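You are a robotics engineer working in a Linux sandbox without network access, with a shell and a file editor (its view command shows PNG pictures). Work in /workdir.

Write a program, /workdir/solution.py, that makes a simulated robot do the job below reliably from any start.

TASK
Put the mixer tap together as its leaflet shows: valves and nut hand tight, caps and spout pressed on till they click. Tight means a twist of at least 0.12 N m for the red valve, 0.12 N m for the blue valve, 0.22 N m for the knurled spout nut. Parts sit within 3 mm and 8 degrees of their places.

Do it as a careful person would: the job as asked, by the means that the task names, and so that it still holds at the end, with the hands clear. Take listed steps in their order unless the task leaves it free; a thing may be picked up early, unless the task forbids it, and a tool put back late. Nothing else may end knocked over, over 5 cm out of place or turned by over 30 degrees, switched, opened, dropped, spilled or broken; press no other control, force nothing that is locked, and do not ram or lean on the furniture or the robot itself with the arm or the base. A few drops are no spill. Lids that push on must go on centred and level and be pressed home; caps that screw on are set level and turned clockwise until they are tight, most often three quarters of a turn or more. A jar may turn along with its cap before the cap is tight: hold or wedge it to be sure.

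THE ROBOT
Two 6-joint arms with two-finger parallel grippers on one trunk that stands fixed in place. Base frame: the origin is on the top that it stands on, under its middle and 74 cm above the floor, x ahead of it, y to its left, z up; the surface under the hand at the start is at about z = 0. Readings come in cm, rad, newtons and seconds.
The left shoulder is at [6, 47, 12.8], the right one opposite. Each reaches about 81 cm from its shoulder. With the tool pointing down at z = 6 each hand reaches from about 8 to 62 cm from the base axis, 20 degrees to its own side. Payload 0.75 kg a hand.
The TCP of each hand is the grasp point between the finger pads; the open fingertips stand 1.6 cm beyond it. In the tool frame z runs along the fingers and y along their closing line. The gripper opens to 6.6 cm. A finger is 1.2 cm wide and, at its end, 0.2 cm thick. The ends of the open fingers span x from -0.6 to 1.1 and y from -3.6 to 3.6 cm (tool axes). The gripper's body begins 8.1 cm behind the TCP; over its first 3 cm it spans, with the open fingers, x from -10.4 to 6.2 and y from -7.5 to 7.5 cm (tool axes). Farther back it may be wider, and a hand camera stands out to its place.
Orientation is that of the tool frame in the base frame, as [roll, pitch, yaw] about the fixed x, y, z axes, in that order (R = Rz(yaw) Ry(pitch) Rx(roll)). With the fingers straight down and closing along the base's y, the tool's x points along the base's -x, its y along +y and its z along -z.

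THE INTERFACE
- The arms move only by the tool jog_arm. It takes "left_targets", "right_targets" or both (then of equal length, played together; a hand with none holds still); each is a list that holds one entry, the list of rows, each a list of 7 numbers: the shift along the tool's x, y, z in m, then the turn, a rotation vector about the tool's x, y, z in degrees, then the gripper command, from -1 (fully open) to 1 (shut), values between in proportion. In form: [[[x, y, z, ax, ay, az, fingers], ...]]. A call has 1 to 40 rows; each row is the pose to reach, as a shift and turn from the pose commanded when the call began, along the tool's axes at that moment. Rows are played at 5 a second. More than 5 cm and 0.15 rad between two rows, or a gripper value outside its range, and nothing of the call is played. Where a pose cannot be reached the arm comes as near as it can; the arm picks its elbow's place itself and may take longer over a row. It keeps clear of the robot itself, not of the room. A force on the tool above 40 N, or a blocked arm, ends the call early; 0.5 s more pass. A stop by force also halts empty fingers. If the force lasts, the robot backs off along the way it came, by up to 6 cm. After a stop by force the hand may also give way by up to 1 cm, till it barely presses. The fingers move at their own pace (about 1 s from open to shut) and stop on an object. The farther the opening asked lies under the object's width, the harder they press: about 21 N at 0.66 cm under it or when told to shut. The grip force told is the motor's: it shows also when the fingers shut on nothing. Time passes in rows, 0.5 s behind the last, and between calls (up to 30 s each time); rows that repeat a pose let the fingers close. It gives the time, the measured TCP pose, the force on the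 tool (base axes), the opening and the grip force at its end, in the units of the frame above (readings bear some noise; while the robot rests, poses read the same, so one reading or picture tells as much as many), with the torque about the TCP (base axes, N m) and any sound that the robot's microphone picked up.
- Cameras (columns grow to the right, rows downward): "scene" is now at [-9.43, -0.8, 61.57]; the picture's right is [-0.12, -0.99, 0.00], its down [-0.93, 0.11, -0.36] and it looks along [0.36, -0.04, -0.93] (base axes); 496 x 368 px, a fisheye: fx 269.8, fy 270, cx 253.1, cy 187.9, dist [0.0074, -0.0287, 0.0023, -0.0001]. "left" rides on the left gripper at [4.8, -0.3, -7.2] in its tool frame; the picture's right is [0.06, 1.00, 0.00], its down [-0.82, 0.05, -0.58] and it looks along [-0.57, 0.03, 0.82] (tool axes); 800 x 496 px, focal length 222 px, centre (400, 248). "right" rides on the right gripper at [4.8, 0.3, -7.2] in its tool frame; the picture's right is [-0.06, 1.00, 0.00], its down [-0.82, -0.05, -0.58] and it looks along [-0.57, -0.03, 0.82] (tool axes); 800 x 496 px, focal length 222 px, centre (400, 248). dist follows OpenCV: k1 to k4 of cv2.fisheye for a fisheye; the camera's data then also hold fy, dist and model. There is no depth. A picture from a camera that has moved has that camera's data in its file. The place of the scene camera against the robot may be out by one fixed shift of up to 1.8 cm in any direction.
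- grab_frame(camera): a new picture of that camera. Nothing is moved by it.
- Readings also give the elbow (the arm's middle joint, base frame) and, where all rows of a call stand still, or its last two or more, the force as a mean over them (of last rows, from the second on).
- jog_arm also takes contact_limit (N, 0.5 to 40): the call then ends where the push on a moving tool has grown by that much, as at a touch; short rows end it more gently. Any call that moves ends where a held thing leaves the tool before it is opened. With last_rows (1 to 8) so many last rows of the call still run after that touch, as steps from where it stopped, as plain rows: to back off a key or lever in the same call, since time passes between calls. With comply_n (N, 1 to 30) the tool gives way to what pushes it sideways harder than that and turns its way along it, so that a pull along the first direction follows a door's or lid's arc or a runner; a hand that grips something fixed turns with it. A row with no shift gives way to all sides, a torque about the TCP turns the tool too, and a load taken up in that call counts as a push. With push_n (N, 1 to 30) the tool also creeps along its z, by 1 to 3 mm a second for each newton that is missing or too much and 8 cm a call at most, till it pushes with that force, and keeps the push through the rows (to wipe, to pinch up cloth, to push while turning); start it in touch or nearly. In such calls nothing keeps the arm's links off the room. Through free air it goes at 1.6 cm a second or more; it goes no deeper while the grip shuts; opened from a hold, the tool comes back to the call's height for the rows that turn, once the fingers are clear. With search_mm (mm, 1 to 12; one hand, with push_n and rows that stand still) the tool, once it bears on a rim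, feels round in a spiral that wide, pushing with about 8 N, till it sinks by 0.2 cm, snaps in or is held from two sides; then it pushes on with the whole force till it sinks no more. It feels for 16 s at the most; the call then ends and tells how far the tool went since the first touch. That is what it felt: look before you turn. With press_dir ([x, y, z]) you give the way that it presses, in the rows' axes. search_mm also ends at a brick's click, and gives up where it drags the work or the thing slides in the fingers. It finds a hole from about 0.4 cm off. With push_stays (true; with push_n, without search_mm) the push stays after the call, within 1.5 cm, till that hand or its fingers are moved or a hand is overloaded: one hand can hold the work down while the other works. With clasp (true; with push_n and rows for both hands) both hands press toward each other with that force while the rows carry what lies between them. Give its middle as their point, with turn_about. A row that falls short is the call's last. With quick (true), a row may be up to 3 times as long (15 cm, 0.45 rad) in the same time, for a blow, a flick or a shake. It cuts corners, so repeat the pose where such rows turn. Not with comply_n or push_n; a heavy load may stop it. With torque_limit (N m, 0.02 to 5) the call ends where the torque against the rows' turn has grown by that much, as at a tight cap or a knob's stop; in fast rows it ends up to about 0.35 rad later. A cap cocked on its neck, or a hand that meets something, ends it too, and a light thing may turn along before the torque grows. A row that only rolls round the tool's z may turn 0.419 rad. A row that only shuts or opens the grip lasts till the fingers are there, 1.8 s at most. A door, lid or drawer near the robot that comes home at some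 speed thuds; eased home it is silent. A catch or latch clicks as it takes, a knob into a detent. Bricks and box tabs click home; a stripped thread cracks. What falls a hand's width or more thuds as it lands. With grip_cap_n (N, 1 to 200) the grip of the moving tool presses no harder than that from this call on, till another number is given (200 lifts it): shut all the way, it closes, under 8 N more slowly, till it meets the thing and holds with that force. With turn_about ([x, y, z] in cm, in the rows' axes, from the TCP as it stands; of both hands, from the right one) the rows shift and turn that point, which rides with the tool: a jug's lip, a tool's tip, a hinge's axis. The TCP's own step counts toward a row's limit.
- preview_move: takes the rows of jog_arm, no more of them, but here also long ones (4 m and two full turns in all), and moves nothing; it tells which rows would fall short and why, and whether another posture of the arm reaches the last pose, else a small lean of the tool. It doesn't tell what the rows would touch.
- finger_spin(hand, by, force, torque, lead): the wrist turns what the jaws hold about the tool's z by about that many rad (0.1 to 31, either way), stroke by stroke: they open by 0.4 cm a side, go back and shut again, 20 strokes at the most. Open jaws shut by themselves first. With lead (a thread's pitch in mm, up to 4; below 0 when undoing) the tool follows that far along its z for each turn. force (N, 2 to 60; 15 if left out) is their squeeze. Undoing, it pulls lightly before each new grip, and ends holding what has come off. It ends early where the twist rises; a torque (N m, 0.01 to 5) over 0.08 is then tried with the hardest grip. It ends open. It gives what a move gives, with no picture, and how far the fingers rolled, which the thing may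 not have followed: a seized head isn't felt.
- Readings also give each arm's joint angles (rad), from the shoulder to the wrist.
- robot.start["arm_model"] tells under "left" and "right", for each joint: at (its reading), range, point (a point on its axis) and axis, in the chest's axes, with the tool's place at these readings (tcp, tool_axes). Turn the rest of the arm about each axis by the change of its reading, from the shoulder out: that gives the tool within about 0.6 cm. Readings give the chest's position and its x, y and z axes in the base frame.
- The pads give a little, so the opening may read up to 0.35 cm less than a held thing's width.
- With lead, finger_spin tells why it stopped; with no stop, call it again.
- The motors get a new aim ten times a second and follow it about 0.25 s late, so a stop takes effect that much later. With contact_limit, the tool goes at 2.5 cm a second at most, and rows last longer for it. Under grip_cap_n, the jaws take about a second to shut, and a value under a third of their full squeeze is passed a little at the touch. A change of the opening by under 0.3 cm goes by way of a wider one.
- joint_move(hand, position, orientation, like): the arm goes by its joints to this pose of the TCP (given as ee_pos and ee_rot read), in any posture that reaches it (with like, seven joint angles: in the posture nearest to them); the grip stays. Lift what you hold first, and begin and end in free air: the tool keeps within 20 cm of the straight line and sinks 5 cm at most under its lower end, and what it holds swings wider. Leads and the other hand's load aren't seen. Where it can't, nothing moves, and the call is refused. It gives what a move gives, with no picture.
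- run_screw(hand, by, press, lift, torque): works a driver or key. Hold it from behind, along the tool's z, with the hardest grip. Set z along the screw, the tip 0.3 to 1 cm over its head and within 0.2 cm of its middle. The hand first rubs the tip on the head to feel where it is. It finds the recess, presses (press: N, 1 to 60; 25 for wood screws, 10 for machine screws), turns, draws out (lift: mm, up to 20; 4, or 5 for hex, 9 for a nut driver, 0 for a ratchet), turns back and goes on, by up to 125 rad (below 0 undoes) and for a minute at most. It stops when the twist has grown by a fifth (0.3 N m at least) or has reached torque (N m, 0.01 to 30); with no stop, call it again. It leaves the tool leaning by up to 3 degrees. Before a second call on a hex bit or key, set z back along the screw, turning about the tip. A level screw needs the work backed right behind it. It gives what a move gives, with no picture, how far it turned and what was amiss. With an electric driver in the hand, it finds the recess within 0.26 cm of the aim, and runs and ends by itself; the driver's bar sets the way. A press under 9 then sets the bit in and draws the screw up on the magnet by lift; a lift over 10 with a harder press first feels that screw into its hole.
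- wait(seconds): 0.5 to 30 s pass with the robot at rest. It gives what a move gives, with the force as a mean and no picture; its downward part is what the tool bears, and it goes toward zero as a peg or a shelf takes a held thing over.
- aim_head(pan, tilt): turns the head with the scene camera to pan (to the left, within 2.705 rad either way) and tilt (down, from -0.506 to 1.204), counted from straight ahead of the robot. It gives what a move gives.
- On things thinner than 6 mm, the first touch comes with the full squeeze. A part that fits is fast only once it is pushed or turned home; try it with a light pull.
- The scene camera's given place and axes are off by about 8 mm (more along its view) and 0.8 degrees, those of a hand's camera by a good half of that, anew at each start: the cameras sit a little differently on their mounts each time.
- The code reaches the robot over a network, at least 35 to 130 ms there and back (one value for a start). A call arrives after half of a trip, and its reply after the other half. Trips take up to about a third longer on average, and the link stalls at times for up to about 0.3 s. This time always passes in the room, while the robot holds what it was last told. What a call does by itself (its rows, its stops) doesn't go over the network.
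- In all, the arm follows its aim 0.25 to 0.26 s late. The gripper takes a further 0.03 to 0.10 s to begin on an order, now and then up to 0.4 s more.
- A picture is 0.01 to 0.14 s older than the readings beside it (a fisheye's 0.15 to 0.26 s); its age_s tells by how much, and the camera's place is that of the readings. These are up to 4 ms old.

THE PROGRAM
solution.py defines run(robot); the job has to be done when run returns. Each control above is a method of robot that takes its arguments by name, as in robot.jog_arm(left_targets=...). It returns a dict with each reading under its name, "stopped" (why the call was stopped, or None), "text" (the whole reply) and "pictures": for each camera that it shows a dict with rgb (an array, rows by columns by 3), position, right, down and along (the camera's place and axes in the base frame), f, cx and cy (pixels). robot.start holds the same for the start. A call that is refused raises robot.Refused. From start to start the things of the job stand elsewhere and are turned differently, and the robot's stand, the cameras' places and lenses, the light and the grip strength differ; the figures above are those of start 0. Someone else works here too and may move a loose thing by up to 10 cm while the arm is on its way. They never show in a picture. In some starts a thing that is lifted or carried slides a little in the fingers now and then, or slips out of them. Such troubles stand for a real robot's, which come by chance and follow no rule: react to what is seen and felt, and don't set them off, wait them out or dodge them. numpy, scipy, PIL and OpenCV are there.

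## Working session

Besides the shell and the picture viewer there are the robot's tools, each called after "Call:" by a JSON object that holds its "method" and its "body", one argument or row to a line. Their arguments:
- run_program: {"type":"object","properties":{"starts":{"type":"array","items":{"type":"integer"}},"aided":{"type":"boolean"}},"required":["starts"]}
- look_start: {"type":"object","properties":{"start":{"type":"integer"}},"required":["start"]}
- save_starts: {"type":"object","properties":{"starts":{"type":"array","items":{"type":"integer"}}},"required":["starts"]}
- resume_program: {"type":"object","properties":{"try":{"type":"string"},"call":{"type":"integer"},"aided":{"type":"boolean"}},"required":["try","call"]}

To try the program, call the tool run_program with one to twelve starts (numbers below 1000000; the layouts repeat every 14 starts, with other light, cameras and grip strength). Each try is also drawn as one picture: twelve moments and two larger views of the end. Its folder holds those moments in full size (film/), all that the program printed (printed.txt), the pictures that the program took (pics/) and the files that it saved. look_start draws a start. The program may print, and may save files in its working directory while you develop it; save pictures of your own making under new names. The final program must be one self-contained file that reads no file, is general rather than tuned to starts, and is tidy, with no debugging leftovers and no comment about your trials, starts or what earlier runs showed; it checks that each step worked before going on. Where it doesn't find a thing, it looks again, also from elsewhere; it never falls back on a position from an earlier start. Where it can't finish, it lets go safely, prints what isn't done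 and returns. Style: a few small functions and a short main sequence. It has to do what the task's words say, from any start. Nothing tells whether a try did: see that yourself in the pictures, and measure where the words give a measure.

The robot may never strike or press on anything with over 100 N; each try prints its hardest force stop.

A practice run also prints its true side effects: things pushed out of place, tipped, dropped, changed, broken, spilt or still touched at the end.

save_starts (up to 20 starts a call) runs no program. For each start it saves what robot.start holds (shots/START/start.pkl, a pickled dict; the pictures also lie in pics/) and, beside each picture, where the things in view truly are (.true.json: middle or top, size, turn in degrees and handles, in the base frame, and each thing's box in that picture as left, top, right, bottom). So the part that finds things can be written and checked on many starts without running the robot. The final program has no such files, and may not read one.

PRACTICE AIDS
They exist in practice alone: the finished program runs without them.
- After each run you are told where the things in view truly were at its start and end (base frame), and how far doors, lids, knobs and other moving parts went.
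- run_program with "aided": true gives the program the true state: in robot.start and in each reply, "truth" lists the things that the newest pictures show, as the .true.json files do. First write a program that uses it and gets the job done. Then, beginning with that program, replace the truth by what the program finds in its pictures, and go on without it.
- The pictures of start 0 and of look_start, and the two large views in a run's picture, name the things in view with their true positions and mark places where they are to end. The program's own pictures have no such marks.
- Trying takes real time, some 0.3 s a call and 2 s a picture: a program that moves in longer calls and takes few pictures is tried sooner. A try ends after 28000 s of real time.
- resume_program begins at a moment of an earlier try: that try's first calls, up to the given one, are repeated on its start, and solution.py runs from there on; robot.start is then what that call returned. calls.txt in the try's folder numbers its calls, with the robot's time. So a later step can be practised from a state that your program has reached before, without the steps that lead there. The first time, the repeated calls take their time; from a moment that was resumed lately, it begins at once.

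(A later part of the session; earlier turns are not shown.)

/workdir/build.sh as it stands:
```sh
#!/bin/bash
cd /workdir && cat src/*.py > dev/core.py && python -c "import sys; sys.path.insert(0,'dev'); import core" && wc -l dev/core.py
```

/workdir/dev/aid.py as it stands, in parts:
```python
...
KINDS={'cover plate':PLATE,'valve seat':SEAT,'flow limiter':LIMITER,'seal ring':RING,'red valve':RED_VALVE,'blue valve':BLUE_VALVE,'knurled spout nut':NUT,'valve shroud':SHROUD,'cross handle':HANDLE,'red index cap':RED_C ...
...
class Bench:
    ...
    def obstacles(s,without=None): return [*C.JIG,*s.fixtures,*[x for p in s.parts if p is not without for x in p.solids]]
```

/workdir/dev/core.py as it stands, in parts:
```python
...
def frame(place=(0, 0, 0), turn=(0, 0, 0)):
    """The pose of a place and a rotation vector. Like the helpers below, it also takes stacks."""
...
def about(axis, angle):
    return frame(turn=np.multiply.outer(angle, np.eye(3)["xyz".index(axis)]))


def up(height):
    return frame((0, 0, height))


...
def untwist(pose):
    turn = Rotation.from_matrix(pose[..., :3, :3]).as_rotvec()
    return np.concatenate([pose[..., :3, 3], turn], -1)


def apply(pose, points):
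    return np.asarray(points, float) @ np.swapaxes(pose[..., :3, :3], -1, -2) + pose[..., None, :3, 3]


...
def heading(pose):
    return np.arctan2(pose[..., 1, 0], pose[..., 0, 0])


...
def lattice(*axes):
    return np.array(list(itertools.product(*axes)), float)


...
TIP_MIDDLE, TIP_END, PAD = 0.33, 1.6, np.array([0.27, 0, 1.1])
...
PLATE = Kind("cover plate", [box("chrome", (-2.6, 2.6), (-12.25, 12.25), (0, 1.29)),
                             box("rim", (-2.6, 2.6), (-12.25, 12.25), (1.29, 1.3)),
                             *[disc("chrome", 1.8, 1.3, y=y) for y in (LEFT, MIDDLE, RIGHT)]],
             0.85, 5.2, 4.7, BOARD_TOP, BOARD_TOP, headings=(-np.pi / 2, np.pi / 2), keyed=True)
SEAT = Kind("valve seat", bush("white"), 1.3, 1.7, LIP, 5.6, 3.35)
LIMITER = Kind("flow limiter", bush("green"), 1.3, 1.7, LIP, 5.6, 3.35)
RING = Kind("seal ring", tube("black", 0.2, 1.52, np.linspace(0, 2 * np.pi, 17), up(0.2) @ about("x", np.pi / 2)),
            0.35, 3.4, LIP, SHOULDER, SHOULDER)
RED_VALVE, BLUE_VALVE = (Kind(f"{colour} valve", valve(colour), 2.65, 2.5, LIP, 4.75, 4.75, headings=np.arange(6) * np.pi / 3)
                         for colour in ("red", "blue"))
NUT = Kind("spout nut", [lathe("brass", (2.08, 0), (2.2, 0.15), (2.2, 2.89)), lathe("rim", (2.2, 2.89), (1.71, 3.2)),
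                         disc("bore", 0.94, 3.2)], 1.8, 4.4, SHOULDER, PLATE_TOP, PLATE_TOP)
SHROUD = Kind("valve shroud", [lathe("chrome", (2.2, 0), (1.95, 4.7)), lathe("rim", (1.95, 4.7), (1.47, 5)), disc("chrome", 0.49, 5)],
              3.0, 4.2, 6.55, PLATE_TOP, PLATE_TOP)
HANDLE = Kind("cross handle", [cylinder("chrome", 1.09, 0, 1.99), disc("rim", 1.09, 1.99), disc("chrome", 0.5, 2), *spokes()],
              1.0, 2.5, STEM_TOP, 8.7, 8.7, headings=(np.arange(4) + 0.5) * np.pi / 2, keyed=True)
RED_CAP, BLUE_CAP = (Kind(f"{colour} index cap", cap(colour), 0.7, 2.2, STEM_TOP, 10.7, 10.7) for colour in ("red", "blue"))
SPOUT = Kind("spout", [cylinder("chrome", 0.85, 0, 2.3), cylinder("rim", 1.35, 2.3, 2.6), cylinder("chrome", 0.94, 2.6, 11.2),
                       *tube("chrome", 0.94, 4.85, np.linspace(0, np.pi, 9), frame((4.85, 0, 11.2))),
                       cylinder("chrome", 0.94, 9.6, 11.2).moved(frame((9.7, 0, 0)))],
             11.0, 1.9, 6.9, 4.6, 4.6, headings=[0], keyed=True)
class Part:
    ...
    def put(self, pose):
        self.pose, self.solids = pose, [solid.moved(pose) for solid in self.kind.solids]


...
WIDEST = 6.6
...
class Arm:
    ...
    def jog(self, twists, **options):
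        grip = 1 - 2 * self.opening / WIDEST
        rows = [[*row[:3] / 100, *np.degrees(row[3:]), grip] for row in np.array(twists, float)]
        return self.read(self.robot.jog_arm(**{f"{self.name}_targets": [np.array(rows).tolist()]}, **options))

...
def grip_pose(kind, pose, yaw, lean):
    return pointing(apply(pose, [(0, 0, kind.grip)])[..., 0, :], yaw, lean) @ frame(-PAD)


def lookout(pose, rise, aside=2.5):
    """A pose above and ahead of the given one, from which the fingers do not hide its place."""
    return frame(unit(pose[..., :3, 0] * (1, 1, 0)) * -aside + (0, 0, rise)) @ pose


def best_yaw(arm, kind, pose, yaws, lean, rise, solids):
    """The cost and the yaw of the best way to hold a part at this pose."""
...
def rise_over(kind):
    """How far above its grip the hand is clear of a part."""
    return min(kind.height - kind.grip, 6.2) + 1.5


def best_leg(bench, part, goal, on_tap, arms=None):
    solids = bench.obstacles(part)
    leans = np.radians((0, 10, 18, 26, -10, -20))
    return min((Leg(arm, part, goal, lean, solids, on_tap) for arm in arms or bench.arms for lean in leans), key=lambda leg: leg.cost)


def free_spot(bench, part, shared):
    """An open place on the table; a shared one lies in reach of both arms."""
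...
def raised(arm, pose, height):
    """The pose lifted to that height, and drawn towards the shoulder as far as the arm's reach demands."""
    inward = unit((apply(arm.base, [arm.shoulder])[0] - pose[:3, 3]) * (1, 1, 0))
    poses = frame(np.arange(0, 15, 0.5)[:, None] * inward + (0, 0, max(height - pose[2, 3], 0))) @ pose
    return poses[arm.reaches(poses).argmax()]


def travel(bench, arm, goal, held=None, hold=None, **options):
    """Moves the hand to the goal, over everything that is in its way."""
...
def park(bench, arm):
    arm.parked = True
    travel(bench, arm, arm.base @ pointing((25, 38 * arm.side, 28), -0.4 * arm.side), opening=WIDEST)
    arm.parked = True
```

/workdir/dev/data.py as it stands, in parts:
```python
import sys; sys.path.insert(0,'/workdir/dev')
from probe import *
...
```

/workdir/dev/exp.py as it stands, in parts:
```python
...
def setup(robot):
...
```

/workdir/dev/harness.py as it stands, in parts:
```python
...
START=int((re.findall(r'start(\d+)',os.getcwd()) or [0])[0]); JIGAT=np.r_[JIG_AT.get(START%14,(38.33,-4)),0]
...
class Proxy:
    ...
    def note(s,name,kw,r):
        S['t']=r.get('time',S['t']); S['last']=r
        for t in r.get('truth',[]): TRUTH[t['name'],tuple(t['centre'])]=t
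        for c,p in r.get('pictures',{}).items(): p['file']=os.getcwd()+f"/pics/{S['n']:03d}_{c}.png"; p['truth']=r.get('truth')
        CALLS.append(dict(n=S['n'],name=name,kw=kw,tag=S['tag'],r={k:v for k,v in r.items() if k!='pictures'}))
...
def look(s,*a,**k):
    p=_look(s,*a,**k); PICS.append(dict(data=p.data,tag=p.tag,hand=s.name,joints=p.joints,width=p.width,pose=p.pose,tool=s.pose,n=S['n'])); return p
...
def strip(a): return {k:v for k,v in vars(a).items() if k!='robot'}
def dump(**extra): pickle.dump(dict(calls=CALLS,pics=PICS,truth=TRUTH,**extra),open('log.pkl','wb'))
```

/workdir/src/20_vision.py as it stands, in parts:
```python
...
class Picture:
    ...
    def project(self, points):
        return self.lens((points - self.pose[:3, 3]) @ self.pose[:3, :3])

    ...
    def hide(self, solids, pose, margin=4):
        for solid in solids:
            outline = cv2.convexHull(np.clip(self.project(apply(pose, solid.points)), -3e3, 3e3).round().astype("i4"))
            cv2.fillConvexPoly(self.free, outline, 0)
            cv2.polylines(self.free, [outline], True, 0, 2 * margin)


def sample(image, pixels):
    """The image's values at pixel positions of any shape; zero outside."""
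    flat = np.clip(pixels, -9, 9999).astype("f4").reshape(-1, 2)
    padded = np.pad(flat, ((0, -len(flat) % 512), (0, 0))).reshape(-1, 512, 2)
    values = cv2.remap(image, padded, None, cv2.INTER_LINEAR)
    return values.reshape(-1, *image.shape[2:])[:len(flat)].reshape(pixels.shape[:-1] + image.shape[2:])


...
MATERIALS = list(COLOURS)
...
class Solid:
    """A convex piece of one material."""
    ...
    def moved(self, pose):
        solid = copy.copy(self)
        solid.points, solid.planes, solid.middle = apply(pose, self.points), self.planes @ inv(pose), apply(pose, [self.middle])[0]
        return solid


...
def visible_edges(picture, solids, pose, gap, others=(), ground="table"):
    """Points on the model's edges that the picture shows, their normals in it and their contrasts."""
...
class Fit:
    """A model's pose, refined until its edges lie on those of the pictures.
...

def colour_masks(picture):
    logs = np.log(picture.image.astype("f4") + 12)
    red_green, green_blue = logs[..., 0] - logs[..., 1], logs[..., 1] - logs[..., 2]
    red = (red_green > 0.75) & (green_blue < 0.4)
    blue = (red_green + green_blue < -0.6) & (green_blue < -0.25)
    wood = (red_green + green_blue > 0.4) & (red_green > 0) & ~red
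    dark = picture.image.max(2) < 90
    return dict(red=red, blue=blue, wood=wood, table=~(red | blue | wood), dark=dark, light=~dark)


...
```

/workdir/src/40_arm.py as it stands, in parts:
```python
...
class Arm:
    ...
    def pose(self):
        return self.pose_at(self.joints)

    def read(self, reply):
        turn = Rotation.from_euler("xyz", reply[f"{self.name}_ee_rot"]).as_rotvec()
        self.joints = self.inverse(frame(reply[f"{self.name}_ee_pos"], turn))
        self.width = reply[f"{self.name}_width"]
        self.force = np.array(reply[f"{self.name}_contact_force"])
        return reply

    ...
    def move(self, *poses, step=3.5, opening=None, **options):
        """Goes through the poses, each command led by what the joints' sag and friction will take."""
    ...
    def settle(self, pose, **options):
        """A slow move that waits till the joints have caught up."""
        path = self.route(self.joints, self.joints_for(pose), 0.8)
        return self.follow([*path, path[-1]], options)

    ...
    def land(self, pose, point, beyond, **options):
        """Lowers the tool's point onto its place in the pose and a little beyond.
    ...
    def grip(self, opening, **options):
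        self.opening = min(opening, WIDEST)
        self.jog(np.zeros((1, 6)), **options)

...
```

```bash
cd /workdir && python - <<'E'
s=open('/workdir/src/20_vision.py').read()
s=s.replace('''def colour_masks(picture):''','''def scan(picture, solids, guess, shifts, span=1.5, **scene):
    """For each shift of the guess, how well the model's edges lie on the picture's, and what share of them is in view."""
    size = max(norm(solid.middle[:2]) + solid.radius for solid in solids) * picture.focal[0] / norm((guess - picture.pose)[:3, 3])
    points, normals, contrasts = visible_edges(picture, solids, guess, max(size / 5, 2), **scene)
    if len(points) < 6:
        return np.zeros((2, len(shifts)))
    pixels = picture.project(apply(guess, points) + shifts[:, None])
    steps = span * np.array([-normals, normals, normals[:, ::-1] * (1, -1), normals[:, ::-1] * (-1, 1)])
    inner, outer, ahead, behind = sample(picture.image, pixels + steps[:, None]).astype("f4")
    scale = (inner + outer).sum(2) / 12 + 60
    signed = np.einsum("snc,nc->sn", inner - outer, contrasts.astype("f4"))
    strength = np.where(np.isnan(signed), (norm(inner - outer, axis=2) - norm(ahead - behind, axis=2)) / 2, signed).clip(0) / scale
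    free = sample(picture.free, pixels)
    return (free * strength / (strength + 0.15)).sum(1) / (free.sum(1) + 3), free.mean(1)


def colour_masks(picture):''')
open('/workdir/src/20_vision.py','w').write(s)
E
cat > src/70_handling.py <<'E'

# ---------------------------------------------------------------- handling

def locate(pictures, kind, guess, within, others=()):
    """The part's fit near the guess, standing upright."""
    steps = np.linspace(-within, within, 2 * int(within / 0.12) + 1)
    shifts, starts = lattice(steps, steps, [0]), []
    for turn in [0] if kind.round else [-0.3, -0.15, 0, 0.15, 0.3] if kind.radius < 4 else [-0.04, 0, 0.04]:
        turned = guess @ about("z", turn)
        scores = sum(np.prod(scan(picture, kind.solids, turned, shifts), 0) for picture in pictures)
        starts.append((scores.max(), frame(shifts[scores.argmax()]) @ turned))
    start = max(starts, key=lambda entry: entry[0])[1]
    others = [solid.moved(inv(start)) for solid in others]
    return Fit(pictures, kind.solids, start, (0.3, 0.3, 0.15, 0.004, 0.004, 0 if kind.round else 0.1), (4, 3, 2, 2), others=others)


def pick(bench, leg, part):
    """Takes the part and returns its pose in the tool's frame."""
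    arm, kind, pictures = leg.arm, part.kind, []

    def tool():
        return grip_pose(kind, part.pose, heading(part.pose) + leg.heading, leg.lean)

    travel(bench, arm, lookout(tool(), rise_over(kind) + 1), opening=WIDEST)
    for within in (1.0, 0.3):
        pictures.append(arm.look())
        fit = locate(pictures, kind, part.pose, within)
        note("located", fit.quality, (fit.pose - part.pose)[:3, 3])
        part.put(fit.pose)
        arm.settle(up(rise_over(kind)) @ tool())
    arm.grip(kind.opening)
    for height in 0.7, 0:
        reply = arm.settle(up(height) @ tool(), contact_limit=8)
    note("down", bool(reply["stopped"]), (arm.pose - tool())[:3, 3])
    arm.grip(0)
    hold = inv(arm.pose) @ part.pose
    hold[1, 3] = 0
    width = arm.width
    arm.move(up(max(kind.height, 3) if kind is not SPOUT else 3.5) @ arm.pose, step=1.5)
    note("held", width, arm.width)
    return hold


def measure_hold(picture, kind, hold):
    tool = picture.arm.pose
    pivot = tool @ frame(PAD)
    spread = (0.2, 0.06, 0.15, 0.01, 0.03, 0.01)
    fit = Fit([picture], kind.solids, tool @ hold, spread, (6, 4, 3, 2, 2), pivot=pivot)
    note("hold", fit.quality, fit.count, untwist(inv(pivot) @ fit.pose @ inv(tool @ hold) @ pivot) * (1, 1, 1, 57, 57, 57))
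    return inv(tool) @ fit.pose


def aim(bench, leg, part, hold):
    """Looks at the held part and at the tap, and returns the hold and the part's goal as the hand sees them."""
    arm, kind = leg.arm, part.kind
    entry = up(kind.entry - kind.release) @ leg.goal
    travel(bench, arm, lookout(entry @ inv(hold), 2.0), part, hold)
    picture = arm.look()
    hold = measure_hold(picture, kind, hold)
    picture.hide(kind.solids, arm.pose @ hold)
    pivot = frame(entry[:3, 3])
    fit = Fit([picture], bench.tap(), np.eye(4), (0.3, 0.3, 0.2, 0.005, 0.005, 0.005), (8, 5, 3, 2, 2), pivot=pivot)
    note("tap", fit.quality, fit.count, untwist(inv(pivot) @ fit.pose @ pivot) * (1, 1, 1, 57, 57, 57))
    return hold, fit.pose @ leg.goal


def set_down(bench, leg, part, hold):
    arm = leg.arm
    tool = leg.goal @ inv(hold)
    travel(bench, arm, up(2) @ tool, part, hold)
    arm.settle(up(0.6) @ tool)
    reply = arm.move(up(-0.6) @ tool, step=0.15, contact_limit=3)
    part.put(arm.pose @ hold)
    note("set", bool(reply["stopped"]), part.pose[:3, 3])
    part.put(frame((*part.pose[:2, 3], 0)) @ about("z", heading(part.pose)))
    let_go(arm, part.kind)


def let_go(arm, kind):
    arm.grip(arm.width + 1.2)
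    arm.move(raised(arm, arm.pose, arm.pose[2, 3] + rise_over(kind) + 1), step=1.5)

E
./build.sh
cat >> dev/harness.py <<'E'
NOTES=[]
def note(*a):
    f=lambda x:'%.2f'%x if isinstance(x,(float,np.floating)) else '['+' '.join('%.2f'%v for v in x)+']' if isinstance(x,np.ndarray) else str(x)
    NOTES.append(f"{S['n']} {S['t']:.0f}s {S['tag']}: "+' '.join(map(f,a))); open('notes.txt','a').write(NOTES[-1]+'\n')
C.note=note
E
cat > solution.py <<'E'
import sys; sys.path.insert(0,'/workdir/dev')
from aid import *
STEPS=[(PLATE,0),(SEAT,-9),(SEAT,9),(LIMITER,0),(RING,-9),(RING,0),(RING,9),(RED_VALVE,9),(BLUE_VALVE,-9),(NUT,0),(SHROUD,-9),(SHROUD,9),(HANDLE,-9),(HANDLE,9),(RED_CAP,9),(BLUE_CAP,-9),(SPOUT,0)]
Bench.tap=lambda s:[*C.JIG,*[x for p in s.parts if p.fitted and p.kind not in (SEAT,LIMITER) for x in p.solids]]
def true_now(arm,kind,near):
    p=arm.look(); T=[t for t in p.truth if KINDS.get(t['name']) is kind]
    if not T: return 'unseen'
    t=min(T,key=lambda t:norm(np.array(t['centre'])-JIGAT-near)); return f"TRUE {(np.array(t['centre'])-JIGAT)[:2].round(2)} foot {t['foot_top_z'][0]} tilt {t['tilt']} yaw {t['yaw']}"
def extra(r): return {k:v for k,v in r.items() if not k.startswith(('left_','right_','chest','head')) and k not in('time','text','pictures','truth') and v is not None}
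def insert(b,leg,part,hold):
    arm,kind=leg.arm,part.kind; hold,goal=aim(b,leg,part,hold); z0=goal[2,3]-kind.release
    at=lambda:(arm.pose@hold)[:3,3]-(*goal[:2,3],z0); tn=lambda:true_now(arm,kind,goal[:3,3])
    entry=up(kind.entry-kind.release)@goal@inv(hold)
    r=arm.land(entry,hold[:3,3],.5,contact_limit=3); note('land',bool(r['stopped']),at(),arm.force,tn())
    down=lambda:(arm.pose[:3,:3].T@(0,0,-1)).tolist()
    if at()[2]>kind.entry-.25 and kind is not RING:
        r=arm.jog(np.zeros((2,6)),push_n=8,search_mm=4,press_dir=down()); note('search',extra(r),at(),arm.force,tn())
    if kind.release==kind.seat:
        for i in range(2):
            r=arm.move(up(min(kind.release-.4-at()[2],-.3))@arm.pose,step=.2,contact_limit=5); note('deep',extra(r).keys(),at(),arm.force,tn())
            if at()[2]<kind.release+.3: break
    if kind in (RED_CAP,BLUE_CAP,SPOUT):
        for f in (8,14,20,28):
            r=arm.jog(np.zeros((8,6)),push_n=f,press_dir=down()); note('push',f,extra(r),at(),arm.force,arm.width,tn())
            if 'click' in r['text']: break
    let_go(arm,kind); note('after',tn()); part.put(frame((0,leg.goal[1,3],kind.seat))@about('z',heading(leg.goal))); part.fitted=True
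    if kind in (RED_VALVE,BLUE_VALVE,NUT):
        S['tag']=kind.name+' spin'; pose=up(.2)@part.pose
        c,yaw,arm=min(((*best_yaw(a,kind,pose,heading(pose)+kind.headings,0,rise_over(kind),b.obstacles(part)),a) for a in b.arms),key=lambda e:e[0])
        T=grip_pose(kind,pose,yaw,0); travel(b,arm,lookout(T,rise_over(kind)),opening=WIDEST); fit=locate([arm.look()],kind,pose,.5); note('loc',fit.quality,fit.pose[:3,3])
        T=grip_pose(kind,frame((*fit.pose[:2,3],pose[2,3])),yaw,0); arm.move(up(rise_over(kind))@T,opening=kind.opening); arm.settle(up(.8)@T,contact_limit=8); arm.settle(T,contact_limit=8)
        for i in range(4):
            r=arm.read(arm.robot.finger_spin(hand=arm.name,by=6,force=15,torque=.3 if kind is NUT else .18,lead=1.5)); note('spin',extra(r),(arm.pose-T)[:3,3],arm.width,tn())
            if r['stopped']: break
        let_go(arm,kind); note('after',tn())
def run(robot):
    robot=Proxy(robot); arms=[]
    try:
        arms=setup(robot); b=Bench(arms,START); b.fixtures=[s for s in b.fixtures if MATERIALS[s.material]!='white']+[Solid('white',lattice([18,34],[-16,24],[0]).tolist()+lattice([32],[-16,24],[26]).tolist())]
        for kind,y in STEPS:
            P=[p for p in b.parts if p.kind is kind and not p.fitted]; S['tag']=f'{kind.name} {y}'
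            goal=frame((0,y,kind.release),(0,0,np.pi*(kind is SPOUT)))
            leg,p=min(((best_leg(b,p,goal,True),p) for p in P),key=lambda e:e[0].cost)
            if leg.cost>200:
                spot=free_spot(b,p,True); leg,p=min(((best_leg(b,p,spot,False),p) for p in P),key=lambda e:e[0].cost); note('RELAY',leg.arm.name,leg.lean,leg.cost)
                set_down(b,leg,p,pick(b,leg,p)); leg=best_leg(b,p,goal,True)
            note('LEG',leg.arm.name,leg.lean,leg.cost); insert(b,leg,p,pick(b,leg,p))
        for a in arms: park(b,a)
    except Exception as e: print(traceback.format_exc()[-500:])
    finally: dump(arms=[strip(a) for a in arms]); print('cpu',time.process_time())
E
```

```text
878 dev/core.py
```

Call:
{"method": "run_program", "body": {
  "starts": [4,12,9],
  "aided": true
}}

```text
start 4: the program ran to its end; ended at 1236 s after 585 calls; force stops 0; side effects: none; picture: runs/011_start4/film.png
truly, at the start (base frame, cm): cover plate middle [24.7, 1.0, 0.7], turned -78.0 degrees; valve seat middle [33.3, -20.4, 0.7], turned -112.0 degrees; seal ring middle [47.4, 27.2, 1.7], turned -80.0 degrees; valve seat middle [47.1, -16.9, 0.7], turned -34.0 degrees; seal ring middle [46.9, 21.5, 1.7], turned -86.0 degrees; flow limiter middle [41.7, 23.7, 0.7], turned -55.0 degrees; seal ring middle [46.8, 15.8, 1.7], turned -99.0 degrees; valve shroud middle [15.3, -2.8, 2.5], turned 67.0 degrees; cross handle middle [33.5, 27.2, 1.0], turned 77.0 degrees; valve shroud middle [33.2, 18.7, 2.5], turned 91.0 degrees; cross handle middle [21.0, 19.7, 1.0], turned -98.0 degrees; red valve middle [44.6, -41.2, 3.3], turned 161.0 degrees; red index cap middle [54.3, -34.8, 0.6], turned -46.0 degrees; blue valve middle [33.9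, -36.4, 3.3], turned 9.0 degrees; blue index cap middle [14.9, -35.9, 0.6], turned 38.0 degrees; knurled spout nut middle [12.1, -11.8, 1.6], turned -54.0 degrees
truly, at the end (base frame, cm): cover plate middle [38.3, -3.9, 3.1], turned -90.0 degrees; seal ring middle [38.2, -13.0, 6.3], turned -112.0 degrees; seal ring middle [38.3, -4.0, 6.3], turned -65.0 degrees; flow limiter middle [38.2, -4.0, 4.3], turned 57.0 degrees; seal ring middle [38.2, 5.0, 6.3], turned -76.0 degrees; valve shroud middle [47.0, -0.4, 2.2], turned -4.0 degrees; cross handle middle [14.6, 2.1, 1.0], turned -167.0 degrees; valve shroud middle [50.2, -13.1, 2.2], turned 109.0 degrees; cross handle middle [38.1, -13.0, 9.6], turned -92.0 degrees; red valve middle [38.2, 5.0, 8.6], turned -5.0 degrees; red index cap middle [38.2, 5.0, 11.7], turned -127.0 degrees; blue valve middle [38.2, -13.0, 8.7], turned 107.0 degrees; blue index cap middle [38.2, -13.0, 11.8], turned 23.0 degrees; knurled spout nut middle [54.9, 5.6, 2.2], turned -51.0 degrees; swan neck spout middle [9.8, -18.3, 7.5], turned -48.0 degrees; short peg middle [25.2, 49.4, 4.4], turned -90.0 degrees
mount 0.571814926729462
0.51/1.21 0.53/1.83 0.49/4.37 0.53/1.14 0.51/0.17 0.49/0.63 0.53/0.18 0.48/0.16
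mount 0.5176509088126755
0.48/2.37 0.48/0.91 0.45/0.35 0.47/0.20 0.47/0.40 0.42/0.22 0.48/0.12 0.48/0.09
Traceback (most recent call last):
  File "solution.py", line 48, in run
    for a in arms: park(b,a)
                   ~~~~^^^^^
TypeError: park() takes 1 positional argument but 2 were given

cpu 16.043034854

start 12: the program ran to its end; ended at 972 s after 520 calls; force stops 1, the hardest at 40 N; side effects: none; picture: runs/011_start12/film.png
truly, at the start (base frame, cm): cover plate middle [25.6, -5.2, 0.7], turned -93.0 degrees; valve seat middle [50.3, -6.1, 0.7], turned 87.0 degrees; seal ring middle [46.8, 27.8, 1.7], turned -79.0 degrees; valve seat middle [46.3, 1.6, 0.7], turned 98.0 degrees; seal ring middle [47.1, 20.3, 1.7], turned -95.0 degrees; flow limiter middle [49.2, -18.9, 0.7], turned -173.0 degrees; seal ring middle [46.8, 14.5, 1.7], turned -94.0 degrees; valve shroud middle [26.3, 16.5, 2.5], turned -163.0 degrees; cross handle middle [20.7, 25.3, 1.0], turned 98.0 degrees; valve shroud middle [13.2, 8.3, 2.5], turned 11.0 degrees; cross handle middle [36.0, 22.2, 1.0], turned -25.0 degrees; red valve middle [18.2, 1.8, 3.3], turned 73.0 degrees; red index cap middle [33.2, -39.1, 0.6], turned 117.0 degrees; blue valve middle [41.2, -36.4, 3.3], turned -131.0 degrees; blue index cap middle [25.2, -45.3, 0.6], turned -46.0 degrees; knurled spout nut middle [11.9, -12.1, 1.6], turned -85.0 degrees
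truly, at the end (base frame, cm): cover plate middle [38.2, -3.9, 3.1], turned -90.0 degrees; valve seat middle [50.6, 1.6, 0.7], turned -172.0 degrees; valve shroud middle [38.2, 5.0, 6.5], turned -159.0 degrees; cross handle middle [38.2, -13.0, 9.9], turned 1.0 degrees; valve shroud middle [38.3, -13.0, 6.4], turned -30.0 degrees; cross handle middle [38.2, 5.1, 10.0], turned -5.0 degrees; red valve middle [38.2, 5.0, 8.8], turned 172.0 degrees; red index cap middle [38.2, 5.0, 11.9], turned -74.0 degrees; blue index cap middle [25.2, -45.3, 0.6], turned -46.0 degrees; knurled spout nut middle [38.2, -4.0, 6.3], turned 95.0 degrees; swan neck spout middle [47.9, -26.5, 9.1], turned 90.0 degrees; short peg middle [25.2, 49.4, 4.4], turned -90.0 degrees; short peg middle [30.2, 49.4, 4.4], turned -90.0 degrees; peg tip middle [25.2, 36.5, 1.0], turned -90.0 degrees; peg tip middle [25.2, 42.5, 1.0], turned -90.0 degrees; short peg middle [35.2, 49.4, 4.4], turned -90.0 degrees
mount 0.6017826589917854
0.59/1.77 0.58/0.59 0.52/0.38 0.59/0.20 0.57/0.13 0.55/0.04 0.59/0.12 0.55/0.08
mount 0.538408513489318
0.53/1.02 0.50/0.07 0.50/0.40 0.51/0.32 0.51/0.32 0.47/0.08 0.53/0.12 0.52/0.07
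REFUSED jog_arm the rows must be a list of 1 to 40 entries
).tolist()]}, **options))
                     ~~~~~~~~~~~~~~~~~~^^^^^^^^^^^^^^^^^^^^^^^^^^^^^^^^^^^^^^^^^^^^^^^^^^^^^^^^^^^^^^^^^^
  File "/workdir/dev/harness.py", line 19, in call
    try: r=getattr(s._r,name)(**kw)
           ~~~~~~~~~~~~~~~~~~^^^^^^
           ~~~~~~~~~~~~^^
Refused: the rows must be a list of 1 to 40 entries

cpu 13.174136713

start 9: the program ran to its end; ended at 1121 s after 567 calls; force stops 3, the hardest at 51 N; side effects: none; picture: runs/011_start9/film.png
truly, at the start (base frame, cm): cover plate middle [22.8, -12.5, 0.7], turned 95.0 degrees; valve seat middle [43.7, -0.7, 0.7], turned 161.0 degrees; seal ring middle [42.2, 22.2, 1.7], turned -90.0 degrees; valve seat middle [47.7, -13.1, 0.7], turned -150.0 degrees; seal ring middle [42.0, 16.8, 1.7], turned -91.0 degrees; flow limiter middle [48.6, -3.9, 0.7], turned 69.0 degrees; seal ring middle [42.2, 9.8, 1.7], turned -90.0 degrees; valve shroud middle [11.6, -6.4, 2.5], turned 40.0 degrees; cross handle middle [10.8, 22.8, 1.0], turned -49.0 degrees; valve shroud middle [23.5, 20.1, 2.5], turned -176.0 degrees; cross handle middle [24.2, 9.0, 1.0], turned 72.0 degrees; red valve middle [40.4, -38.6, 3.3], turned 28.0 degrees; red index cap middle [1.9, -24.3, 0.6], turned 80.0 degrees; blue valve middle [36.9, -44.1, 3.3], turned 80.0 degrees; blue index cap middle [22.8, -39.5, 0.6], turned 50.0 degrees; knurled spout nut middle [6.1, -15.9, 1.6], turned -119.0 degrees
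truly, at the end (base frame, cm): cover plate middle [33.1, -9.1, 3.1], turned 90.0 degrees; valve seat middle [43.7, -0.7, 0.7], turned 161.0 degrees; seal ring middle [33.2, -18.0, 6.3], turned 83.0 degrees; flow limiter middle [48.6, -3.9, 0.7], turned 69.0 degrees; valve shroud middle [14.0, 25.8, 2.1], turned -66.0 degrees; cross handle middle [9.7, 23.8, 1.0], turned -21.0 degrees; valve shroud middle [33.3, 0.0, 6.3], turned -150.0 degrees; cross handle middle [30.6, 11.0, 1.0], turned 68.0 degrees; red valve middle [40.4, -38.6, 3.3], turned 28.0 degrees; red index cap middle [33.1, 0.9, 9.4], turned 27.0 degrees; blue valve middle [33.2, -18.0, 8.5], turned -36.0 degrees; blue index cap middle [33.2, -18.0, 11.6], turned 68.0 degrees; knurled spout nut middle [33.2, -9.0, 6.1], turned -15.0 degrees; swan neck spout middle [28.0, -10.3, 13.7], turned -77.0 degrees; long peg middle [35.2, 44.4, 6.7], turned -90.0 degrees; short peg middle [25.2, 44.4, 4.4], turned -90.0 degrees
mount 0.5927176951992968
0.53/0.47 0.52/0.39 0.48/0.20 0.52/0.27 0.52/0.19 0.49/0.06 0.55/0.13 0.49/0.08
mount 0.5871924507894358
0.59/0.46 0.55/0.20 0.56/0.29 0.54/0.35 0.58/0.29 0.51/0.08 0.59/0.24 0.55/0.12
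Traceback (most recent call last):
  File "solution.py", line 48, in run
    for a in arms: park(b,a)
                   ~~~~^^^^^
TypeError: park() takes 1 positional argument but 2 were given

cpu 14.568027918
```

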